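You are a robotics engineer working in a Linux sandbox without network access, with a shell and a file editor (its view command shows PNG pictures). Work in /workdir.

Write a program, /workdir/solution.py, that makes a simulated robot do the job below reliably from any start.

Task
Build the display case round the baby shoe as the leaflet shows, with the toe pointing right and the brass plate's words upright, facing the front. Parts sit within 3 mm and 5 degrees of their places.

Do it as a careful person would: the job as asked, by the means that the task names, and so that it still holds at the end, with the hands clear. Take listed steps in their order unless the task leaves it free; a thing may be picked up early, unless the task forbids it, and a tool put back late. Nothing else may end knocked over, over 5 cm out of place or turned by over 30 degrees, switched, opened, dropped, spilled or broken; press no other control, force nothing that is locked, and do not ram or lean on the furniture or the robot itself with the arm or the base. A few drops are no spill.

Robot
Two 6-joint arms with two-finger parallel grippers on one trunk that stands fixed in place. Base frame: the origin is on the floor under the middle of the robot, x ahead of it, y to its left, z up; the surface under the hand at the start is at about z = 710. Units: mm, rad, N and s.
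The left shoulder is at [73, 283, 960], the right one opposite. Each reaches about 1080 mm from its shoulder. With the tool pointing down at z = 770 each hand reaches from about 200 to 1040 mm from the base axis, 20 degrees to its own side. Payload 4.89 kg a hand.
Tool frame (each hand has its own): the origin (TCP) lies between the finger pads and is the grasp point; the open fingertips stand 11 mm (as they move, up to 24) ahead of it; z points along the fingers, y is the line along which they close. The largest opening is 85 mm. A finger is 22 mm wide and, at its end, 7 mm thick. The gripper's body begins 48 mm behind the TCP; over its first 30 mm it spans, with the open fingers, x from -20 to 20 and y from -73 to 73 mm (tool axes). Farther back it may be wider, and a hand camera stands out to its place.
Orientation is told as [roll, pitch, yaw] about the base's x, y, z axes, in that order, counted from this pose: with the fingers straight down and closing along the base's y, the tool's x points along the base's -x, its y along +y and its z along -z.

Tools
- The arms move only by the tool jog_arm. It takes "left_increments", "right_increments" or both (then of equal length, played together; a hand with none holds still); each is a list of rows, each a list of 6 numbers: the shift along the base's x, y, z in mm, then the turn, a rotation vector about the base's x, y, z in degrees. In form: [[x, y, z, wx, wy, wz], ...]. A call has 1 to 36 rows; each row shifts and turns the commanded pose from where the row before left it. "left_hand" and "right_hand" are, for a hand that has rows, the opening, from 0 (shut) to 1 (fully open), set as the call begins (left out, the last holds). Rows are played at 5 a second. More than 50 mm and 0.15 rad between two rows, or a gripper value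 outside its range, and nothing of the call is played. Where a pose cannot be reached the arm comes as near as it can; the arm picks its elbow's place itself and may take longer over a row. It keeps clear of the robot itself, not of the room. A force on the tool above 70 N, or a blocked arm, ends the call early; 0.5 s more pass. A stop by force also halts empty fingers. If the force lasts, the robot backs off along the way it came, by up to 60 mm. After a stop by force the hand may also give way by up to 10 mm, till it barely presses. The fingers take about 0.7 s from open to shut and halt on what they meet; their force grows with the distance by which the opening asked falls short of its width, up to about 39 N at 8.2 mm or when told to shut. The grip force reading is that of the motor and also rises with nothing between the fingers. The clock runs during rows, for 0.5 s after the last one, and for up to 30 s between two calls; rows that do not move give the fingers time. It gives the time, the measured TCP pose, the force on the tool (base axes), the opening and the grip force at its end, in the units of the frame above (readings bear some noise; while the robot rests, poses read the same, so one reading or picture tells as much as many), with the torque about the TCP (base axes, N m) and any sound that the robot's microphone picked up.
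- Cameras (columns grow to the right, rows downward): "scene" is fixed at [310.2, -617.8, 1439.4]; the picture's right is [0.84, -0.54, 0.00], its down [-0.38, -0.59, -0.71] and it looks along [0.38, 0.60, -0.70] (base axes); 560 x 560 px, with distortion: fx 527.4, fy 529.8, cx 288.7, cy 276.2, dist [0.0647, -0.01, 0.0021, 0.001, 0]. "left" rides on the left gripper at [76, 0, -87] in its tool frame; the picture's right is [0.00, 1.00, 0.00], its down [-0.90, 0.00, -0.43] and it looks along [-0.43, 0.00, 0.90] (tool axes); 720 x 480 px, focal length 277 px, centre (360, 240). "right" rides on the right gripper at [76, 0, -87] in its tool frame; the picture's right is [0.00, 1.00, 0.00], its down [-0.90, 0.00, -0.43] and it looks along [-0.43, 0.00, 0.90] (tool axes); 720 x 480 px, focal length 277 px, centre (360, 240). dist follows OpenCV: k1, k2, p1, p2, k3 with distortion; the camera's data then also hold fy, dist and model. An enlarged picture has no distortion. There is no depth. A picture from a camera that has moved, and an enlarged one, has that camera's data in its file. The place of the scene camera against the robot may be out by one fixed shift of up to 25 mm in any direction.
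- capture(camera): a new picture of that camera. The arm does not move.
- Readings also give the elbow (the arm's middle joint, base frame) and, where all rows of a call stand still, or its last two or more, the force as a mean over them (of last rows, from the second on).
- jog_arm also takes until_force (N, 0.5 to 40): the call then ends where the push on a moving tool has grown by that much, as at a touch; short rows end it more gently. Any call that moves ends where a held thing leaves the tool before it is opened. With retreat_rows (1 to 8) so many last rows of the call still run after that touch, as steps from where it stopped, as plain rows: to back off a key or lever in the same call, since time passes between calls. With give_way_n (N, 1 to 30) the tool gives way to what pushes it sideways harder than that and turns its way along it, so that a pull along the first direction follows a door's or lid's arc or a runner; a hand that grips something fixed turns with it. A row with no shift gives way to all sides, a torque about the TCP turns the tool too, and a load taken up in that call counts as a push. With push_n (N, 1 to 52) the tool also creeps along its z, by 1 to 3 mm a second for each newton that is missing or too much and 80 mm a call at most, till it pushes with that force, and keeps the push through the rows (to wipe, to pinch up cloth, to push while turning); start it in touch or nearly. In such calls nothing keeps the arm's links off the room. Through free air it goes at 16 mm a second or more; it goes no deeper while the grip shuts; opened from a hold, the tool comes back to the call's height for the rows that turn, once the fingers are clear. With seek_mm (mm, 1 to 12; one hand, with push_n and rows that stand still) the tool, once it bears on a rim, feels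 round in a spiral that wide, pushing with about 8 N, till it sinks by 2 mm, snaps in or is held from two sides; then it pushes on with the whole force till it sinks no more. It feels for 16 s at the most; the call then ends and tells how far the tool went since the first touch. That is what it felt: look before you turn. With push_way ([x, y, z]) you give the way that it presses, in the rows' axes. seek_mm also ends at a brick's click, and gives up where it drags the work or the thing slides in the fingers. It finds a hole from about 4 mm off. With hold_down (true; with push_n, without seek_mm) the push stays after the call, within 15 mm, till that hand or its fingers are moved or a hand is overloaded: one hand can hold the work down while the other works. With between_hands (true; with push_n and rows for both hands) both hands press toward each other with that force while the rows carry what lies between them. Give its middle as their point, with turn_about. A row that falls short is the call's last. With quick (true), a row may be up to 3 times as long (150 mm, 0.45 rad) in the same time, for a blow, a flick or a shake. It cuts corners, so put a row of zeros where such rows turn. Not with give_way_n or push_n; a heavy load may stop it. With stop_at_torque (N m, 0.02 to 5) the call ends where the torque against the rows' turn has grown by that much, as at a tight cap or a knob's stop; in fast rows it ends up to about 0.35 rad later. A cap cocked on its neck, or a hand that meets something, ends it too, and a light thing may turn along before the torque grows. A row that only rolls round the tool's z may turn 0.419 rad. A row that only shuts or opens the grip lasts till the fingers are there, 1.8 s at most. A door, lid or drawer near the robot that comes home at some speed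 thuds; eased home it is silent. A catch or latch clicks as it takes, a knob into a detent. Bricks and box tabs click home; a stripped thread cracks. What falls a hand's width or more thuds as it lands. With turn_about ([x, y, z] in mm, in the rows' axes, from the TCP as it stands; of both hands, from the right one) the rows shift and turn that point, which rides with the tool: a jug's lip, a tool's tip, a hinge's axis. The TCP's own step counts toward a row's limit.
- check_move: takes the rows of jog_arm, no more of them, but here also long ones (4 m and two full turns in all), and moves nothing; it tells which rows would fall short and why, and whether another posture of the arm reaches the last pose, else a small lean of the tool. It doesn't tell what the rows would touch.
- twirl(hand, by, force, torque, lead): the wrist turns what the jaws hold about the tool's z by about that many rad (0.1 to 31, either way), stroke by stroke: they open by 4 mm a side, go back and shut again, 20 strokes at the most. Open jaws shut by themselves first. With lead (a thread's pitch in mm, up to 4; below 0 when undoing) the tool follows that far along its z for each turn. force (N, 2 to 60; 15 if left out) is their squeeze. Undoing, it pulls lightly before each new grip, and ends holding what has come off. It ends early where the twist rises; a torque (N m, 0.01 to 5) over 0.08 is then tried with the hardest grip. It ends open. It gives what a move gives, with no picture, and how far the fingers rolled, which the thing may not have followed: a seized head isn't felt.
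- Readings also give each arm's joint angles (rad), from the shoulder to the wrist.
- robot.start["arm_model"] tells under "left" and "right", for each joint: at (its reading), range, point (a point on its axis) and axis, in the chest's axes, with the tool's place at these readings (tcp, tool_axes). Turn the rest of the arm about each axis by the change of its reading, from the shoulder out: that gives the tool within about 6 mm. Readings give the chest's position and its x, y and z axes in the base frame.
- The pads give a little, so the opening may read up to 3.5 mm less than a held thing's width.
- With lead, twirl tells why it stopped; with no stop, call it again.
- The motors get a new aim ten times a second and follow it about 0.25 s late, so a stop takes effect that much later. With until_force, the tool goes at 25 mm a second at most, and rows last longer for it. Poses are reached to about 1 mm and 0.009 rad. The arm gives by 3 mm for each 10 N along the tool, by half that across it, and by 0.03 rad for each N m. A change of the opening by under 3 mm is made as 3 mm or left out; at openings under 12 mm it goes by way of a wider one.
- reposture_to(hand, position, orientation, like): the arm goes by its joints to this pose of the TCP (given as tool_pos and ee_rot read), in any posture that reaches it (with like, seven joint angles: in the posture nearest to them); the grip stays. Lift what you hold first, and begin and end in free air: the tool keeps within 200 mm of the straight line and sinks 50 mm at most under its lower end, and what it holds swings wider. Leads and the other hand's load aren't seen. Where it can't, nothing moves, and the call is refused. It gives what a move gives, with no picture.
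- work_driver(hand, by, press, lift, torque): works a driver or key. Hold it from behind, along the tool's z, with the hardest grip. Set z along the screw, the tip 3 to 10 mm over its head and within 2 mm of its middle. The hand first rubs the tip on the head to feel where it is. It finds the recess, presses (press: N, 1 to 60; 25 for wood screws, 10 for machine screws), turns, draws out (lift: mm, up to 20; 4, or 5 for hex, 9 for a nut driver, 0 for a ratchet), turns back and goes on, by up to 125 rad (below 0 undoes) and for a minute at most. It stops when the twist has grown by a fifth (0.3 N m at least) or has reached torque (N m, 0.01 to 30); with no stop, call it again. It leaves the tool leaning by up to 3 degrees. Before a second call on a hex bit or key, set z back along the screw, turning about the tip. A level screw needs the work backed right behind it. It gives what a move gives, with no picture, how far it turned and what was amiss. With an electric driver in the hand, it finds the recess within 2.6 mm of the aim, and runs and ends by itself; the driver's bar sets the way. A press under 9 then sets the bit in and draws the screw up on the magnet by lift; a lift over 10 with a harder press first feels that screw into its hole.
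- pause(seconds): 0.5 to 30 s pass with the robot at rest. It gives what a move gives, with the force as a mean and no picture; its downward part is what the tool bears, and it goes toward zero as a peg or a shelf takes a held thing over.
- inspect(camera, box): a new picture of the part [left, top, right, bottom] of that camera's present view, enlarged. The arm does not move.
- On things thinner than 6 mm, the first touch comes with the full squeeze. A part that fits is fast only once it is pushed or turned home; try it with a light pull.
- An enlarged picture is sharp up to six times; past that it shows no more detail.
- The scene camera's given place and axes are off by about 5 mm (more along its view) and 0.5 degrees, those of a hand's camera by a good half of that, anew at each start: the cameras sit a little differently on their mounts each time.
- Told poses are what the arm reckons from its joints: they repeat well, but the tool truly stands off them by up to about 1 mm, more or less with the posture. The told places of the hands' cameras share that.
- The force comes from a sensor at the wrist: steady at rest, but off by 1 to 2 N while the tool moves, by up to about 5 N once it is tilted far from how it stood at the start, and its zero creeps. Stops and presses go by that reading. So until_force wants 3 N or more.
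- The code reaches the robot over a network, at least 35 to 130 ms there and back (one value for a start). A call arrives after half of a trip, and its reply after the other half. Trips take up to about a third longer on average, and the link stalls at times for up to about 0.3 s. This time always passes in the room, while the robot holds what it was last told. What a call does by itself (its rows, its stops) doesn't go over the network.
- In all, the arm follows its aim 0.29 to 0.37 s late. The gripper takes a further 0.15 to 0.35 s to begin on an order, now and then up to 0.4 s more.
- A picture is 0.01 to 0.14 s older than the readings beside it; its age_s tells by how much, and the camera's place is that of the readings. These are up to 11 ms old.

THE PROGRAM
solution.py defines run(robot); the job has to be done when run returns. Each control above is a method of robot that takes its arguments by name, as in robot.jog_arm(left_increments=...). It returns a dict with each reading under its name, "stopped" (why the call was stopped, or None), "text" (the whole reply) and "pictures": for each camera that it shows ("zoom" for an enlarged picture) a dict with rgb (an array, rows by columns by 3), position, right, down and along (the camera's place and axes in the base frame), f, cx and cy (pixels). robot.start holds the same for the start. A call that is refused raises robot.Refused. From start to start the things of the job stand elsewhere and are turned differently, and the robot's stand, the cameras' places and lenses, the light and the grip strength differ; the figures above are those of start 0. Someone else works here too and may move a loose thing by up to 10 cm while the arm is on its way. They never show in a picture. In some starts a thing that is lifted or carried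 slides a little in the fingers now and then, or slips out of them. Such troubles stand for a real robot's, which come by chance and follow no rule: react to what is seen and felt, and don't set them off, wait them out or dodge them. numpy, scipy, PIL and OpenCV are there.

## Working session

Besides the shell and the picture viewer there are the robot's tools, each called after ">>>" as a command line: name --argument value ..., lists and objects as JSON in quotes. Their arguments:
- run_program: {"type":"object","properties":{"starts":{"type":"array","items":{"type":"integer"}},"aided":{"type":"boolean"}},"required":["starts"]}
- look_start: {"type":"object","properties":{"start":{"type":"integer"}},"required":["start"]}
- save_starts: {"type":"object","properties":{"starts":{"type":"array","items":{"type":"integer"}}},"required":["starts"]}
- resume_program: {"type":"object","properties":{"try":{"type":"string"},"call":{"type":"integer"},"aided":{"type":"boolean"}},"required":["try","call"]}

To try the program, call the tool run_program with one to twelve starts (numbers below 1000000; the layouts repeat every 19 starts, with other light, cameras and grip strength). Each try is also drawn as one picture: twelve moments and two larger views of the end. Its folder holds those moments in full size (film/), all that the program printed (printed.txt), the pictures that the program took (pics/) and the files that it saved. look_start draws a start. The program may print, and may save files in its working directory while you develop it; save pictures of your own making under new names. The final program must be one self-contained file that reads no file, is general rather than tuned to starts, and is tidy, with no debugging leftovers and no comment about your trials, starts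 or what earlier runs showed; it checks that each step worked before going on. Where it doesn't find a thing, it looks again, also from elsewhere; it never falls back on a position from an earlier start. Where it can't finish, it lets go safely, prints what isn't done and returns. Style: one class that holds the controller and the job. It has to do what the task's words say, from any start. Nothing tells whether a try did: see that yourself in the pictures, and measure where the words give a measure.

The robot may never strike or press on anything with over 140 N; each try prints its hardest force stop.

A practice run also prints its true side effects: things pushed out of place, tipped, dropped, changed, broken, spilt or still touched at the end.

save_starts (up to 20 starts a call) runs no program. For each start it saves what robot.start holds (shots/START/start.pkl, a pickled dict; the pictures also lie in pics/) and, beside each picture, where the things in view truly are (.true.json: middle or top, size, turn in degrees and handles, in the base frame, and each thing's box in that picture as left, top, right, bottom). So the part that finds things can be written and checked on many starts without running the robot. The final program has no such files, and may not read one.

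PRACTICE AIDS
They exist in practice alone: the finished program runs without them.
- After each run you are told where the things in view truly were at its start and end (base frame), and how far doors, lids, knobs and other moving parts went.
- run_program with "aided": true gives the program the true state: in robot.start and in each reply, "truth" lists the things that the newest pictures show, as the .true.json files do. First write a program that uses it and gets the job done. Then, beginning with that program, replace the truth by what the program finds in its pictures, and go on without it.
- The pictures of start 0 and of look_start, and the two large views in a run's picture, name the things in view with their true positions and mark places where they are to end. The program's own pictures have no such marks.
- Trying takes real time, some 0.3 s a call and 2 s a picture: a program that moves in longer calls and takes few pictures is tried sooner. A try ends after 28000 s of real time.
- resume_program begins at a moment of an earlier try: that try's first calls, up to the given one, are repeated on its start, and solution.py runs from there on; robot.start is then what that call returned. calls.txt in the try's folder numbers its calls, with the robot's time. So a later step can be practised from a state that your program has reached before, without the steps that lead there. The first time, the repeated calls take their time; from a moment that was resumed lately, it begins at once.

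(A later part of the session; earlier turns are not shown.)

>>> resume_program --try "035_start315" --call 565 --aided true

```text
start 315: the program ran to its end; ended at 1161 s after 46 calls; force stops 0; side effects: none; picture: runs/036_start315/film.png
truly, at the start (base frame, mm): stone plinth middle [783.0, 3.0, 727.0], turned -93.0 degrees; felt pad middle [662.0, 255.0, 727.0], turned -93.0 degrees; baby shoe middle [680.0, -196.0, 743.0], turned -65.0 degrees; corner post middle [738.0, 376.0, 768.0], turned -93.0 degrees; corner post middle [735.0, 316.0, 768.0], turned -93.0 degrees; corner post middle [732.0, 257.0, 768.0], turned -93.0 degrees; corner post middle [729.0, 197.0, 768.0], turned -93.0 degrees; back panel middle [899.0, 298.0, 767.0], turned -93.0 degrees; long pane middle [849.0, 300.0, 767.0], turned -93.0 degrees; short pane middle [801.0, 343.0, 767.0], turned -93.0 degrees; short pane middle [795.0, 223.0, 767.0], turned -93.0 degrees; case lid middle [810.0, -268.0, 741.0], turned -88.0 degrees; brass plate middle [617.0, -344.0, 734.0], turned -88.0 degrees; case lid board middle [730.0, -271.0, 722.0], turned -88.0 degrees; right desk drawer middle [691.0, -162.0, 615.0], slid to 0.0 (shut 0.0, open 260.0); pane board middle [773.0, 284.0, 722.0], turned -93.0 degrees
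truly, at the end (base frame, mm): stone plinth middle [783.0, 3.0, 727.0], turned -93.0 degrees; felt pad middle [791.0, 3.0, 743.0], turned -93.0 degrees; baby shoe middle [793.0, 3.0, 777.0], turned -94.0 degrees; corner post middle [746.0, 93.0, 784.0], turned -93.0 degrees; corner post middle [737.0, -82.0, 784.0], turned -93.0 degrees; corner post middle [846.0, 88.0, 784.0], turned -93.0 degrees; corner post middle [837.0, -87.0, 784.0], turned -93.0 degrees; back panel middle [878.0, 302.0, 767.0], turned -90.0 degrees; long pane middle [849.0, 303.0, 767.0], turned -94.0 degrees; short pane middle [778.0, 342.0, 767.0], turned -90.0 degrees; short pane middle [778.0, 222.0, 767.0], turned -90.0 degrees; case lid middle [810.0, -268.0, 741.0], turned -88.0 degrees; brass plate middle [713.0, 7.0, 750.0], turned -93.0 degrees; pane board middle [757.0, 282.0, 722.0], turned -90.0 degrees; black tin lid middle [862.0, 480.0, 727.0], turned -92.0 degrees; yellow toothbrush middle [1055.0, 195.0, 718.0], turned 17.0 degrees
truly, parts that move: right desk drawer slides from 0 (shut) to 260 (open) mm: 0 at the start, 0 to 0 on the way, 0 at the end; left desk drawer slides from 0 (shut) to 260 (open) mm: 0 at the start, 0 to 0 on the way, 0 at the end
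```

```bash
cd /workdir; ls; ls runs | tail -20; cat dev/mk.sh; wc -l src/*.py; tail -40 runs/036_start315/log.txt
```

```text
__pycache__
dev
pics
runs
shots
solution.py
src
start0
034_start305
034_start306
034_start307
034_start308
034_start309
034_start310
034_start311
035_start312
035_start313
035_start314
035_start315
035_start316
035_start317
035_start318
035_start319
035_start320
035_start321
035_start322
035_start323
036_start315
#!/bin/bash
cd /workdir; cat src/*.py > dev/final.py; cat dev/final.py dev/log.py "$@" > solution.py; python -m py_compile solution.py && wc -l dev/final.py
   28 src/00_head.py
  142 src/10_geometry.py
  180 src/20_shapes.py
  168 src/25_kit.py
  201 src/30_vision.py
  109 src/35_locate.py
  176 src/40_base.py
  205 src/50_find.py
  102 src/55_plan.py
  443 src/60_build.py
 1754 total
> rescue long pane c565
> plan_rescue long pane c565
< plan_rescue NONE
> plan_rescue long pane c565
< plan_rescue left cost 7.9 rank 5.5 skew 24 hand [794.9 278.6 829.6 | y-74.2 t41.8] -> [848.8 300.5 833.7 | y-92.9 t45.3] part [848.8 301.0 720.4 | y-2.9 t0.3]
    c567 t=1052 l d=[0. 0. 0.] at [793.7 278.0 892.8 | y-74.3 t41.8] F [-0.2, -3.8, 3.5] w 14.8 left_hand=0.17 
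    c568 t=1054 l d=[ -0.79   0.17 -23.27] at [792.6 278.5 869.1 | y-74.3 t41.9] F [0.1, -3.1, 3.7] w 14.8 
    c569 t=1055 l d=[ 0.31 -0.33  0.43] at [793.1 277.7 869.2 | y-74.3 t41.8] F [-0.7, -3.1, 3.4] w 14.8 
    c570 t=1059 l d=[  1.81   0.94 -39.62] at [794.2 279.3 830.1 | y-74.3 t41.8] F [-0.7, -3.2, 3.1] w 14.8 
    c571 t=1061 l d=[0. 0. 0.] at [794.7 279.0 831.2 | y-74.4 t42.0] F [1.9, -2.7, 5.4] w 5.6 left_hand=0.00 
> set_down c571
    c572 t=1063 l d=[ 0.  0. 18.] at [795.2 278.7 848.2 | y-74.3 t41.9] F [0.6, -3.5, 2.5] w 3.2 
    c574 t=1071 l d=[  0.62  -0.08 -87.71] at [848.2 301.3 879.8 | y-93.2 t45.3] F [-0.5, -2.8, 2.1] w 2.8 
> measure_askew c574
mea    hone s=0.830 n=399 p=0.50 [847.7 304.4 760.1 | y-3.7 t2.1]
mea    hone s=0.832 n=398 p=0.50 [847.2 304.1 760.1 | y-3.8 t2.0]
    c579 t=1083 l d=[ 0.82  0.06 -3.  ] at [848.7 300.9 876.4 | y-93.2 t45.3] F [-0.4, -3.3, 2.0] w 2.8 
  hover miss [-0.12 -0.16 -0.1 ]
  TRUE hover long pane [ 92.26 302.04  80.  ] yaw -1.0 tilt 2
    c581 t=1089 l d=[  0.     0.   -61.01] at [849.1 301.4 839.0 | y-93.2 t45.2] F [-0.1, -2.9, 2.5] w 2.8 STOP row 28 (left hand): touch
    c582 t=1091 l d=[0. 0. 0.] at [849.1 301.5 839.0 | y-93.2 t45.2] F [-0.8, -2.9, 3.1] w 14.8 left_hand=0.17 
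  TRUE free long pane [ 92.21 303.04  40.  ] yaw -1.0 tilt 0
> find long pane c585
> locate long pane c585
    c587 t=1100 l d=[0. 0. 0.] at [858.7 363.2 969.6 | y-99.6 t19.7] F [0.5, 1.3, -1.2] w 85.2 left_hand=1.00 
  round #1 6 views c598
> follow_loose c598
fol    hone s=0.418 n=1368 p=0.11 [906.8 290.9 723.5 | y-0.4 t7.1]
fol    hone s=0.720 n=1337 p=0.50 [786.8 222.9 720.2 | y-0.0 t8.1]
fol    hone s=0.431 n=1562 p=0.50 [783.8 345.0 716.8 | y1.6 t6.4]
<ge    hone s=0.958 n=1783 p=0.50 [849.0 303.7 720.4 | y176.6 t0.2]
<ge    hone s=0.707 n=1664 p=0.50 [843.0 304.4 720.4 | y176.6 t3.4]
<ge    hone s=0.957 n=1783 p=0.50 [849.0 303.7 720.5 | y-3.4 t0.2]
    c600 t=1146 l d=[0. 0. 0.] at [855.8 349.3 969.2 | y-100.1 t20.1] F [0.9, 1.3, -0.4] w 85.2 left_hand=1.00 
  round #2 6 views c611
loc    hone s=0.872 n=1793 p=0.50 [849.2 303.7 720.2 | y176.6 t0.3]
< locate True [849.2 303.7 720.2 | y176.6 t0.3] fitted=False
real 357.54965376853943
```

```bash
cd /workdir; dev/mk.sh; cat src/00_head.py src/10_geometry.py src/20_shapes.py src/25_kit.py
```

```text
1754 dev/final.py
"""Builds the display case round the baby shoe."""
from collections import namedtuple
from functools import cache
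from itertools import product
from types import SimpleNamespace

import cv2
import numpy as np
from numpy.linalg import inv, norm
from scipy.interpolate import CubicSpline
from scipy.ndimage import distance_transform_edt, gaussian_filter1d, maximum_filter, uniform_filter1d
from scipy.optimize import least_squares
from scipy.spatial.transform import Rotation

SIDE = {"left": 1, "right": -1}
OTHER = {"left": "right", "right": "left"}
FULL_OPENING, EMPTY_OPENING = 85.0, 1.2
ARM_STRETCH, WRIST_OFFSET, WRIST_LINK, WRIST_TO_TCP = 808.0, 127.0, 100.0, 242.0
MAX_TILT, MAX_ROLL = 62.0, 168.0
TABLE_HEIGHT, SAFE_HEIGHT, HEADROOM, SAG = 710.0, 866.0, 17.0, 11.0
MAX_STEPS, MAX_SETBACKS, MAX_RESCUES = 160, 6, 10

Shape = namedtuple("Shape", "points ways faces solids spots")
Kind = namedtuple("Kind", "shape outline pressed bounds turns aliases entry grips spare_grips rests glazed")
Grip = namedtuple("Grip", "rank pose approach width opening shallow")
View = namedtuple("View", "image pose f centre screens")
Fit = namedtuple("Fit", "pose support count")
Plan = namedtuple("Plan", "cost hand start grip end")
# ---------------------------------------------------------------- geometry

def frame(pos=(0, 0, 0), yaw=0.0, pitch=0.0, roll=0.0):
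    """A 4x4 pose; the angles are degrees about the fixed x, y and z axes."""
    pose = np.eye(4)
    pose[:3, :3] = Rotation.from_euler("xyz", [roll, pitch, yaw], degrees=True).as_matrix()
    pose[:3, 3] = pos
    return pose


def nudge(delta):
    """The pose of a shift (mm) and a rotation vector (rad)."""
    pose = np.eye(4)
    pose[:3, :3] = Rotation.from_rotvec(delta[3:]).as_matrix()
    pose[:3, 3] = delta[:3]
    return pose


def delta_of(pose):
    return np.r_[pose[:3, 3], Rotation.from_matrix(pose[:3, :3]).as_rotvec()]


def apply(pose, points):
    return np.asarray(points, float) @ pose[:3, :3].T + pose[:3, 3]


def shifted(pose, shift):
    pose = pose.copy()
    pose[:3, 3] += shift
    return pose


def raised(pose, height):
    """The pose, lifted to the height if it is below it."""
    return shifted(pose, [0, 0, max(0.0, height - pose[2, 3])])


def backed(pose, distance=40.0):
    """The pose of a hand, drawn back along the steepest way that lies in the plane of its pads."""
    way = [0, 0, 1] - pose[2, 1] * pose[:3, 1]
    return shifted(pose, distance * way / norm(way))


def alike(first, second, shift, turn):
    """Whether two poses are within so many mm and degrees of each other."""
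    delta = delta_of(inv(first) @ second)
    return norm(delta[:3]) < shift and np.degrees(norm(delta[3:])) < turn


def between(start, end, pace):
    """Poses from one pose to another, at most the pace (mm) and 7.5 degrees apart."""
    a, b = (np.r_[p[:3, 3], Rotation.from_matrix(p[:3, :3]).as_euler("xyz", degrees=True)[::-1]] for p in (start, end))
    count = int(np.ceil(max(1, norm((b - a)[:3]) / pace, np.abs(b - a)[3:].sum() / 7.5)))
    return [frame(values[:3], *values[3:]) for values in np.linspace(a, b, count + 1)[1:]]


def yaw_of(pose):
    return np.degrees(np.arctan2(pose[1, 0], pose[0, 0]))


def tilt_of(pose):
    return np.degrees(np.arccos(np.clip(pose[2, 2], -1, 1)))


def wrap(angle, period=360.0):
    return (angle + period / 2) % period - period / 2


def path_edges(corners, z, closed=True):
    """The edges along a list of (x, y) corners at one height."""
    points = [(x, y, z) for x, y in corners]
    return list(zip(points, points[1:] + points[:1] if closed else points[1:]))


def smooth_path(knots, steps, ends="natural"):
    return CubicSpline(np.arange(len(knots)), knots, bc_type=ends)(np.arange((len(knots) - 1) * steps + 1) / steps)


def rectangle(hx, hy, x=0.0, y=0.0):
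    return [(x - hx, y - hy), (x + hx, y - hy), (x + hx, y + hy), (x - hx, y + hy)]


def uprights(corners, z0, z1):
    return [((x, y, z0), (x, y, z1)) for x, y in corners]


def solid(hx, hy, z0, z1, x=0.0, y=0.0):
    return (x - hx, y - hy, z0), (x + hx, y + hy, z1)


def corners_of(pose, solids, margin=0.0):
    """The corners of one box round all the boxes."""
    return apply(pose, list(product(*zip(solids[:, 0].min(0) - margin, solids[:, 1].max(0) + margin))))


def table_patch(centre, reach, height):
    """The corners of the room over a square of the table."""
    return corners_of(frame((*centre[:2], TABLE_HEIGHT)), np.array([solid(reach, reach, 0, height)]))


def inside(points, bodies, margin):
    """Which points lie within the margin of any of the bodies, each given as (pose, boxes)."""
    within = np.zeros(len(points), bool)
    for pose, boxes in bodies:
        local = apply(inv(pose), points)[:, None]
        within |= ((local > boxes[:, 0] - margin) & (local < boxes[:, 1] + margin)).all(2).any(1)
    return within


def gap(first, second):
    """The room between two bodies; negative where they overlap."""
    a, b = first[0][:3, :3].T, second[0][:3, :3].T
    axes = np.vstack([a, b, np.cross(a[:, None], b).reshape(9, 3)])
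    axes = axes[norm(axes, axis=1) > 0.05]
    axes = (axes / norm(axes, axis=1, keepdims=True)).T
    middles = [apply(pose, boxes.mean(1)) @ axes for pose, boxes in (first, second)]
    halves = [(boxes[:, 1] - boxes[:, 0]) / 2 @ np.abs(pose[:3, :3].T @ axes) for pose, boxes in (first, second)]
    return (np.abs(middles[0][:, None] - middles[1]) - halves[0][:, None] - halves[1]).max(2).min()


def block_edges(hx, hy, z0, z1, x=0.0, y=0.0):
    corners = rectangle(hx, hy, x, y)
    return path_edges(corners, z0) + path_edges(corners, z1) + uprights(corners, z0, z1)


def spots(colour, xs, ys, zs):
    """A grid of points that show a colour."""
    return [(*point, *colour) for point in product(xs, ys, zs)]


def make_shape(edges, solids, spacing, fine=None, paint=()):
    """Sample points along the edges (short ones more finely), with the boxes that can hide them."""
    points, ways = [], []
    for a, b in np.array(edges, float):
        length = norm(b - a)
        count = max(1, round(length / (fine if fine and length < 8 else spacing)))
        points += [a + (b - a) * (k + 0.5) / count for k in range(count)]
        ways += [(b - a) / length] * count
    return Shape(np.array(points), np.array(ways), np.zeros((len(points), 3)),
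                 np.array(solids, float).reshape(-1, 2, 3), np.array(paint, float).reshape(-1, 5))


# ---------------------------------------------------------------- the kit
# A part's frame has its origin in the middle of its underside, x from front to back and z up.
# The plinth's origin is the middle of the case, on top of the stone. Lengths are in mm.

BOARD_HEIGHT, PLINTH_HEIGHT, PAD_HEIGHT, POST_HEIGHT = 8.0, 24.0, 18.0, 100.0
LID_SKIRT, LID_REST = 6.0, 5.0
SOCKET_X, SOCKET_Y, SLOT_X, SLOT_LENGTH = 50.0, 88.0, -78.0, 77.5
SKIN = 0.04

# The kit comes on two boards, one by each hand: their racks (x, y, half length, height) and open places.
RACKS = {"left": ((25, 60, 30, 16), (25, -60, 30, 16), (75, 20, 53, 16), (125, 20, 53, 16)),
         "right": ((-115, -70, 25, 12),)}
RACK_SITES = [(side, (x, y, 0)) for side, racks in RACKS.items() for x, y, _, _ in racks]
OPEN_SITES = [("left", (-105, y, 0)) for y in (-55, 0, 55)] + [("right", (x, y, 0)) for x, y in ((-75, 45), (-45, -45))]
LID_SITE = ("right", (80, 0, LID_REST))

# Colours as log(red / green) and log(green / blue).
STONE, BRASS, PLY, OAK, WALNUT = (0.01, 0.02), (0.25, 0.95), (0.11, 0.31), (0.29, 0.45), (0.3, 0.48)
FELT, CANVAS, LACE, GLASS, BLUE = (0.7, -0.06), (0.14, 0.84), (0.06, 0.12), (-0.1, 0.03), (-0.3, -0.22)


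def plinth_shape():
    """The brass fittings: four sockets, the frame for the pad and the slot for the plate."""
    outer, mouth, inner, slit = 12.45, 10.53, 9.35, 2.8
    edges, solids = [], [solid(80, 112, -PLINTH_HEIGHT, -2, -8)]
    for sx, sy in rectangle(1, 1):
        def placed(corners):
            return [(sx * (SOCKET_X + x), sy * (SOCKET_Y + y)) for x, y in corners]
        for r, z in ((outer, 0), (outer, 9.9), (mouth, 9.9), (inner, 8.6), (inner, 0)):
            edges += path_edges(placed([(-r, slit), (-r, r), (r, r), (r, -r), (slit, -r)]), z, False)
            edges += path_edges(placed([(-r, -slit), (-r, -r), (-slit, -r)]), z, False)
        for r, top in ((mouth, 9.9), (inner, 8.6)):
            for wall in (((r, -outer), (outer, outer)), ((-outer, r), (outer, outer)),
                         ((-outer, slit), (-r, outer)), ((-outer, -outer), (-r, -slit)),
                         ((slit, -outer), (outer, -r)), ((-outer, -outer), (-slit, -r))):
                ends = np.array(placed(wall))
                solids.append(((*ends.min(0), 0), (*ends.max(0), top)))
    for x, hx, hy, top in ((0, 32.78, 70.78, 4.9), (SLOT_X, 5.05, SLOT_LENGTH / 2, 8.9)):
        for inset, z in ((0, 0), (0, top), (1.63, top), (3.12, top - 1.6), (3.12, 0)):
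            edges += path_edges(rectangle(hx - inset, hy - inset, x), z)
        for wall, z in ((1.63, top), (3.12, top - 1.6)):
            for side in (-1, 1):
                solids += [solid(wall / 2, hy, 0, z, x + side * (hx - wall / 2)),
                           solid(hx, wall / 2, 0, z, x, side * (hy - wall / 2))]
    paint = spots(STONE, (-75, -50, -20, 0, 20, 50), (-55, 55), [0]) + spots(STONE, (-75, -20, 20), (-95, 95), [0])
    return make_shape(edges, solids, 3.0, paint=paint)


def stone_shape():
    """The plinth as it shows from afar."""
    fittings = plinth_shape()
    edges = path_edges(rectangle(80, 112, -8), -1) + path_edges(rectangle(32, 70), 4)
    edges += path_edges(rectangle(5, 38, SLOT_X), 8)
    for x, y in rectangle(SOCKET_X, SOCKET_Y):
        edges += path_edges(rectangle(12, 12, x, y), 8)
    return make_shape(edges, fittings.solids[:1], 10.0, paint=fittings.spots)


def board_shape(side):
    edges, rails = path_edges(rectangle(150, 120), 0), []
    for x, y, half, height in RACKS[side]:
        edges += path_edges(rectangle(8.1, half, x, y), height)
        rails += [solid(3, half, 0, height, x + offset, y) for offset in (-5.1, 5.1)]
    if side == LID_SITE[0]:
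        rails += [solid(40, 5, 0, LID_REST + LID_SKIRT, LID_SITE[1][0], y) for y in (-60, 60)]
    paint = spots(PLY, (-140, -70, -10), (-105, -60, 0, 60, 105), [0]) + spots(PLY, (50, 100), (-112, 112), [0])
    return make_shape(edges, rails, 10.0, paint=paint)


def post_shape():
    """A square post with bevelled ends and a groove in each side; the grooves flare out at the top."""
    core, groove, mouth, crown, half, bevel = 5.03, 1.83, 3.03, 8.03, 9.0, 2.0
    edges, solids = [], [solid(core, core, 0, POST_HEIGHT)]
    for sx, sy in rectangle(1, 1):
        def rib(low, high):
            return [(sx * x, sy * y) for x, y in ((core, low), (high, low), (high, high), (low, high), (low, core))]
        for low, end, shoulder in ((groove, 0, bevel), (mouth, POST_HEIGHT, POST_HEIGHT - bevel)):
            edges += path_edges([(sx * core, 0), *rib(low, crown), (0, sy * core)], end, False)
            edges += path_edges(rib(groove, half)[1:4], shoulder, False)
            edges += [((*a, shoulder), (*b, end)) for a, b in zip(rib(groove, half)[1:4], rib(low, crown)[1:4])]
        edges += uprights(rib(groove, half)[1:4], bevel, POST_HEIGHT - bevel)
        for low, high, z0, z1 in ((groove, crown, 0, bevel), (groove, half, bevel, POST_HEIGHT - bevel),
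                                  (mouth, crown, 0, POST_HEIGHT)):
            size, middle = (high - low) / 2, (high + low) / 2
            solids.append(solid(size, size, z0, z1, sx * middle, sy * middle))
    faces, ribs = (-9.1, 9.1), (-5.5, 5.5)
    paint = spots(WALNUT, faces, ribs, (20, 50, 80)) + spots(WALNUT, ribs, faces, (20, 50, 80))
    return make_shape(edges, solids, 4.0, 1.5, paint + spots(WALNUT, (-3, 3), (-3, 3), (0, POST_HEIGHT)))


def guide_shape(mouth):
    """The edges of the plinth or of its posts round the corners at which a part enters its place."""
    pieces = [(plinth_shape(), (0, 0, 0))]
    if mouth[:, 2].max() > POST_HEIGHT / 2:
        pieces = [(post_shape(), (x, y, 0)) for x, y in rectangle(SOCKET_X, SOCKET_Y)]
    moved = [shape._replace(points=shape.points + at, solids=shape.solids + at) for shape, at in pieces]
    whole = Shape(*map(np.concatenate, zip(*moved)))
    near = ((whole.points > mouth.min(0) - 25) & (whole.points < mouth.max(0) + 25)).all(1)
    return whole._replace(points=whole.points[near], ways=whole.ways[near], faces=whole.faces[near])


def shoe_shape(squash=1.0):
    """The sole, the rim of the opening and the tongue with its label; the toe points along -y.
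    The sole shows only on the side that faces the eye. A grip squashes the shoe across its width."""
    welt = smooth_path([(0.3, -59.5), (16.3, -53.3), (24.5, -38.4), (23.5, -20.6), (15.7, 1.9), (15.1, 23.8),
                        (15.7, 43.7), (8.6, 55.6), (0.8, 57.5), (-7.9, 56.2), (-16, 45.5), (-17.8, 23.6),
                        (-20.5, 3.8), (-25.3, -19), (-22.7, -37.8), (-13, -52.6), (0.3, -59.5)], 6, "periodic")
    welt = np.c_[welt, 11.9 + 3 * np.maximum(0, (-welt[:, 1] - 15) / 45) ** 2]
    outward = np.cross(np.gradient(welt, axis=0), [0, 0, 1])
    sole = welt + 1.3 * outward / norm(outward, axis=1, keepdims=True) - [0, 0, 10.2]
    rim = smooth_path([(13.7, 23.9, 34.9), (13.7, 35.8, 33.8), (9.6, 49.2, 39.5), (0.8, 52.8, 42.4),
                       (-10.2, 49.4, 39.8), (-14.2, 35.7, 33.7), (-14.4, 24.5, 34.8)], 5)
    tongue = smooth_path([(13.4, 22.9, 43.4), (7.6, 22.6, 47.7), (-0.2, 23.1, 49.6), (-9, 22.7, 47.8),
                          (-15.3, 22.8, 43.4)], 3)
    label = [(4.6, 10.7, 41.9), (4.2, 17.7, 46.7), (-6.6, 17.7, 46.7), (-6.2, 10.7, 41.9)]
    paint = spots(CANVAS, (-12, 0, 12), (-48, -38, -28), [23]) + spots(LACE, [0], (-15, -10), [32])
    paint += spots(LACE, (-8, 0, 8), (4, 21), [43]) + spots(STONE, (-6, 6), (32, 44), [38])
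    paint += spots(LACE, (-6, 6), (-40, 0, 40), [0])
    solids = [solid(13, 51, 0, 17), solid(20, 15, 0, 19, 0, -28),
              solid(13, 32, 0, 28, -1, 18), solid(12, 9, 0, 39, -1, 12)]
    edges = [edge for path in (welt, sole, rim, tongue, label) for edge in zip(path, path[1:])]
    shape = make_shape(edges, solids, 2.5, paint=paint)
    _, y, z = shape.points.T
    slope = np.where(z < 8, -0.2, np.interp(y, [-35, -15, 20], [0.8, 0.3, 0.0]))
    faces = (np.cross(shape.ways, [0, 0, 1]) + slope[:, None] * [0, 0, 1]) * (z < 20)[:, None]
    return shape._replace(points=shape.points * [squash, 1, 1], faces=faces)


def pad_shape():
    edges = path_edges(rectangle(28.6, 66.6), 0.4) + path_edges(rectangle(28.6, 66.6), PAD_HEIGHT - 0.4)
    paint = spots(FELT, (-22, 0, 22), np.linspace(-60, 60, 5), (0, PAD_HEIGHT))
    return make_shape(edges + uprights(rectangle(28.6, 66.6), 1, PAD_HEIGHT - 1),
                      [solid(28.6, 66.6, 0.4, PAD_HEIGHT - 0.4)], 3.0, paint=paint)


def sheet_shape(half, height, colour):
    """A sheet, 3 mm thick. Glass is clear but for its rim."""
    edges = block_edges(1.5, half, 0, height)
    paint = spots(colour, [0], np.linspace(-0.9, 0.9, 7) * half, [height])
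    if colour == GLASS:
        rim = [solid(1.5, SKIN, 0, height, 0, y) for y in (-half, half)]
        return make_shape(edges, rim + [solid(1.5, half, z - SKIN, z + SKIN) for z in (0, height)], 3.0, 0.75, paint)
    paint += spots(colour, (-1.6, 1.6), np.linspace(-0.9, 0.9, 5) * half, (0.6 * height, 0.9 * height))
    return make_shape(edges, [solid(1.5, half, 0, height)], 3.0, 0.75, paint)


def lid_shape():
    """The lid has a skirt that reaches down round the posts, and a round knob."""
    ring = np.array([(np.cos(a), np.sin(a)) for a in np.arange(16) * np.pi / 8])
    edges = path_edges(rectangle(64.2, 101.9), 13.9) + path_edges(10 * ring, 37.1) + path_edges(12.1 * ring, 35.1)
    edges += [((x, -99.5, 0), (x, 99.5, 0)) for x in (-64.5, 64.5)]
    edges += [((-61.5, y, 0), (61.5, y, 0)) for y in (-102.5, 102.5)]
    paint = spots(OAK, (-55, -30, 30, 55), np.linspace(-92, 92, 5), [14])
    return make_shape(edges, [solid(64.2, 101.9, 0, 13.9), solid(8.4, 8.4, 13.9, 35)], 4.0, paint=paint)


def fingertip_lead(opening):
    """How far the fingertips stand ahead of the grasp point."""
    return np.sqrt(57.5 ** 2 - (opening / 2 - 5.7) ** 2) - 33.0


@cache
def hand_solids(opening):
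    """Boxes round the gripper, the camera's first. The hand's frame has z toward the wrist and
    y along the jaws' travel; the camera is on its -x side."""
    half, tip = opening / 2, -fingertip_lead(opening)
    solids = [solid(20, 18, 90, 128, -86), solid(20, 38, 60, 90), solid(38, 38, 85, 295), solid(12, 18, 85, 135, 47)]
    knuckles = np.linspace(half + 32, max(64 + half / 4, half + 32), 5)
    finger = [(11, half, half + 8, tip, tip + 20), (11.5, half, half + 14, tip + 20, tip + 38),
              (13.5, half, half + 22, tip + 38, tip + 45), (13.5, half, half + 32, tip + 45, tip + 60),
              (19.5, half, half + 14, tip + 40, 48), (19.5, min(half, 7), half + 14, 48, 85)]
    finger += [(11, half + 14, knuckles[k], tip + 46 + 8 * k, 95) for k in range(1, 5)]
    for (depth, inner, outer, z0, z1), side in product(finger, (-1, 1)):
        solids.append(solid(depth, (outer - inner) / 2, z0, z1, 0, side * (outer + inner) / 2))
    return np.array(solids, float)


def wrist_solids(side):
    """Boxes round the two links behind the hand."""
    return np.array([solid(100, 44, -44, 44, -45), solid(44, 118, -44, 44, -WRIST_LINK, side * WRIST_OFFSET / 2)])


def grips(anchors, width, pitches, bites=(12,), skews=(0,), yaws=(0,), play=14):
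    """Grips, best first. At an anchor the jaws close along its y, and the fingertips reach past it by the bite.
    With a skew the hand comes in rolled against the part, which then swings into line as it is lifted."""
    found = []
    for rank, (bite, skew, pitch, anchor) in enumerate(product(bites, skews, pitches, anchors)):
        depth = bite + 11 * abs(np.sin(np.radians(pitch)))
        middle = frame((0, 0, depth / 2 - fingertip_lead(width)))
        opening = width + play + (depth + 1) * abs(np.tan(np.radians(skew)))
        for yaw in yaws:
            pose = anchor @ frame(pitch=pitch) @ frame((0, 0, fingertip_lead(width) - bite), yaw)
            found.append(Grip(rank, pose, pose @ middle @ frame(roll=skew) @ inv(middle), width, opening, False))
    return found


def rated(candidates, bounds):
    """Those grips that get hold of the part, ranked by how much of it the pads cover and how well it balances."""
    middle, found = corners_of(np.eye(4), bounds).mean(0), []
    for grip in candidates:
        tip = -fingertip_lead(grip.width)
        cover = -gap((grip.pose, np.array([solid(11, 100, tip, tip + 37)])), (np.eye(4), bounds))
        if cover > 1.2:
            rank = 20 / min(cover, 20) + tilt_of(inv(grip.pose) @ grip.approach) / 10
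            rank += norm(apply(grip.pose, [0, 0, tip]) - middle) / 40
            found.append(grip._replace(rank=rank, shallow=cover < 4))
    return found


def turns(yaws, rolls=(0,), height=0.0):
    """Turns about a part's middle; a roll of 180 puts it upside down."""
    return [frame((0, 0, height * roll / 180), yaw, 0, roll) for roll, yaw in product(rolls, yaws)]


def postures(pitches=(0,), rolls=(0,), yaws=range(0, 360, 30)):
    return [frame((0, 0, 0), *angles) for angles in product(yaws, pitches, rolls)]


def kind(shape, bounds, **traits):
    """A sort of thing. outline: what a search looks for; pressed: its shape in a grip; bounds: the room it takes;
    turns: those that leave it the same; aliases: those that only a close look tells apart; entry: the height over
    its seat at which it enters; grips: those to fit it with; spare_grips: those to take it up from any pose;
    rests: groups of sites and postures to set it down in, best first; glazed: whether it is clear."""
    bounds = np.array(bounds, float)
    plain = Kind(shape, shape, shape, bounds, turns([0]), turns([0]), 0.0, [], [], [], False)._replace(**traits)
    return plain._replace(spare_grips=rated(plain.spare_grips, bounds))


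def box_kind(shape, hx, hy, height, **traits):
    outline = make_shape(block_edges(hx, hy, 0, height), [], 3.0, paint=shape.spots)
    return kind(shape, [solid(hx, hy, 0, height)], outline=outline, **traits)


def rim_anchors(half, height):
    """Anchors along the top edge and one side edge of a sheet."""
    top = [frame((0, y, height), -90) for y in np.linspace(10 - half, half - 10, round(half / 15))]
    side = [frame((0, half, z), -90, -90) for z in np.linspace(10, height - 10, max(1, round(height / 30)))]
    return top + side


def rim_grips(anchors):
    return (grips(anchors, 3, range(-60, 61, 15), (20, 10, 3), play=10)
            + grips(anchors, 3, range(-45, 46, 15), (14, 8, 4), (-36, -24, -12, 12, 24, 36), play=6))


def pane_kind(half, colour, offsets):
    return box_kind(sheet_shape(half, 99, colour), 1.5, half, 99,
                    turns=turns((0, 180), (0, 180), 99), entry=POST_HEIGHT,
                    grips=grips([frame((0, y, 86), -90) for y in offsets], 3, (-25, -35, -12)),
                    spare_grips=rim_grips(rim_anchors(half, 99)), glazed=colour == GLASS,
                    rests=[(RACK_SITES[:4], postures(yaws=[0])), (RACK_SITES[:4], postures(rolls=[90], yaws=[0]))])


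def plate_kind():
    flips = turns((0, 180), (0, 180), 32)
    by_its_ends = grips([frame((0, 0, z)) for z in (8, 16, 24)], 70, range(-165, 181, 15), range(-10, 13, 2),
                        yaws=(0, 180), play=11)
    by_its_rim = rim_grips([flip @ anchor for flip, anchor in product(flips, rim_anchors(35, 32))])
    return box_kind(sheet_shape(35, 32, BRASS), 1.5, 35, 32, aliases=flips, entry=9,
                    grips=grips([frame((0, 0, 30.5))], 3, [0], yaws=(-90, 90)),
                    spare_grips=by_its_ends + by_its_rim,
                    rests=[(RACK_SITES, postures(yaws=(0, 180))),
                           (OPEN_SITES, postures([90], yaws=(-105, 105)) + postures([-90], yaws=(-75, 75))),
                           (RACK_SITES, postures(rolls=(-90, 90), yaws=(0, 180)))])


def post_kind():
    return box_kind(post_shape(), 9, 9, POST_HEIGHT, turns=turns(range(0, 360, 90)), entry=10,
                    aliases=turns([0], (0, 180), POST_HEIGHT),
                    grips=grips([frame((0, 0, 86))], 18, (-25, -35, -12, -45)),
                    spare_grips=grips([frame((0, 0, z)) for z in range(14, 87, 18)], 18, range(-165, 181, 15),
                                      (12, 7, 3, 0, -4), play=10),
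                    rests=[(OPEN_SITES, postures(yaws=(0, 30, 60))), (OPEN_SITES, postures([90], yaws=(-105, 105)))])


def pad_kind():
    across = grips([frame((0, y, 9), -90) for y in range(-54, 55, 18)], 58, range(-90, 91, 15), (6, 0, -5))
    by_its_faces = grips([frame((29, y, 9), 90, 0, 90) for y in range(-56, 57, 28)], PAD_HEIGHT, range(-60, 61, 30),
                         (20, 10), (-25, 0, 25))
    return kind(pad_shape(), [solid(29, 67, 0, PAD_HEIGHT)], turns=turns((0, 180), (0, 180), PAD_HEIGHT), entry=5,
                grips=grips([frame((0, y, 19.4), -90) for y in (0, -12, 12, -24, 24, -36, 36)], 58, [0]),
                spare_grips=across + by_its_faces,
                rests=[(OPEN_SITES, postures(yaws=(-30, 0, 30))), (OPEN_SITES, postures([45]))])


def shoe_kind():
    by_its_waist = [grip for yaw in (-90, 90)
                    for grip in grips([frame((-1.4, y, 19), yaw) for y in (0, 12)], 41.5, (0, -15), play=24)]
    across = grips([frame((-2, y, 19), -90) for y in (0, 12, 30)], 39, range(-165, 181, 15),
                   (12, 4), (-15, 0, 15), (0, 180), 26)
    by_its_sole = grips([frame((0, y, 18), yaw, 0, 90) for y, yaw in product((-15, 0), (-90, 90))], 36, (-30, 0, 30),
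                        (12, 4), (-15, 0, 15), (0, 180), 34)
    bounds = [solid(18, 7, 0, 26, 0, -53), solid(26.5, 23, 0, 30, 0, -23), solid(20, 30, 0, 50, -1, 30)]
    return kind(shoe_shape(), bounds, pressed=shoe_shape(0.95), grips=by_its_waist, spare_grips=across + by_its_sole,
                rests=[(OPEN_SITES, postures()), (OPEN_SITES, postures((-30, 30)) + postures(rolls=(-35, 35))),
                       (OPEN_SITES, postures(rolls=(-70, 70)))])


def lid_kind():
    return kind(lid_shape(), [solid(64.5, 102.5, 0, 14), solid(12, 12, 14, 37)], turns=turns((0, 180)),
                aliases=turns([0], (0, 180), 14), entry=LID_SKIRT,
                grips=[grip for yaw in (0, 90) for grip in grips([frame((0, 0, 31), yaw)], 24, (-20, -30, -8))],
                spare_grips=grips([frame((0, 0, 31), yaw) for yaw in range(0, 180, 15)], 24,
                                  range(-50, 51, 10), (12, 6)),
                rests=[([LID_SITE], postures(yaws=(-20, 0, 20))), ([LID_SITE], postures((-20, 0, 20), (-20, 0, 20)))])


def thing(name, sort, stage=1, place=None, home=None):
    """One thing, with its step in the leaflet, its place on the plinth and the site where it comes packed."""
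    return SimpleNamespace(name=name, kind=sort, stage=stage, place=place, home=home,
                           pose=None, lost=True, fitted=False, rescues=0)


def is_sheet(item):
    return item.kind.bounds[0, 1, 0] - item.kind.bounds[0, 0, 0] < 4


def is_pane(item):
    return item.kind.entry == POST_HEIGHT


def make_plinth():
    fittings = [solid(12.5, 12.5, 0, 10, x, y) for x, y in rectangle(SOCKET_X, SOCKET_Y)]
    fittings += [solid(32.8, 70.8, 0, 5), solid(5, SLOT_LENGTH / 2, 0, 9, SLOT_X)]
    stone = solid(80, 112, -PLINTH_HEIGHT, 0, -8)
    return thing("plinth", kind(plinth_shape(), [*fittings, stone], outline=stone_shape()))


def make_board(side):
    shape = board_shape(side)
    return thing(f"{side} board", kind(shape, [*shape.solids, solid(150, 120, -BOARD_HEIGHT, 0)]))


def make_parts():
    """The parts in the leaflet's order."""
    post, short_pane = post_kind(), pane_kind(44.5, GLASS, (5,))
    return [thing("felt pad", pad_kind(), 2, frame(), ("left", (-110, -35, 0))),
            thing("brass plate", plate_kind(), 2, frame((SLOT_X, 0, 0)), RACK_SITES[4]),
            thing("baby shoe", shoe_kind(), 3, frame((0, 0, PAD_HEIGHT))),
            thing("back right post", post, 4, frame((SOCKET_X, -SOCKET_Y, 0)), ("left", (-40, -90, 0))),
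            thing("back left post", post, 4, frame((SOCKET_X, SOCKET_Y, 0)), ("left", (-40, -30, 0))),
            thing("front right post", post, 4, frame((-SOCKET_X, -SOCKET_Y, 0)), ("left", (-40, 30, 0))),
            thing("front left post", post, 4, frame((-SOCKET_X, SOCKET_Y, 0)), ("left", (-40, 90, 0))),
            thing("long pane", pane_kind(82.5, GLASS, (30, 10)), 5, frame((-SOCKET_X, 0, 0)), RACK_SITES[2]),
            thing("back panel", pane_kind(82.5, BLUE, (30, 10)), 5, frame((SOCKET_X, 0, 0)), RACK_SITES[3]),
            thing("right pane", short_pane, 6, frame((0, -SOCKET_Y, 0), 90), RACK_SITES[1]),
            thing("left pane", short_pane, 6, frame((0, SOCKET_Y, 0), 90), RACK_SITES[0]),
            thing("lid", lid_kind(), 7, frame((0, 0, POST_HEIGHT - LID_SKIRT)), LID_SITE)]
```

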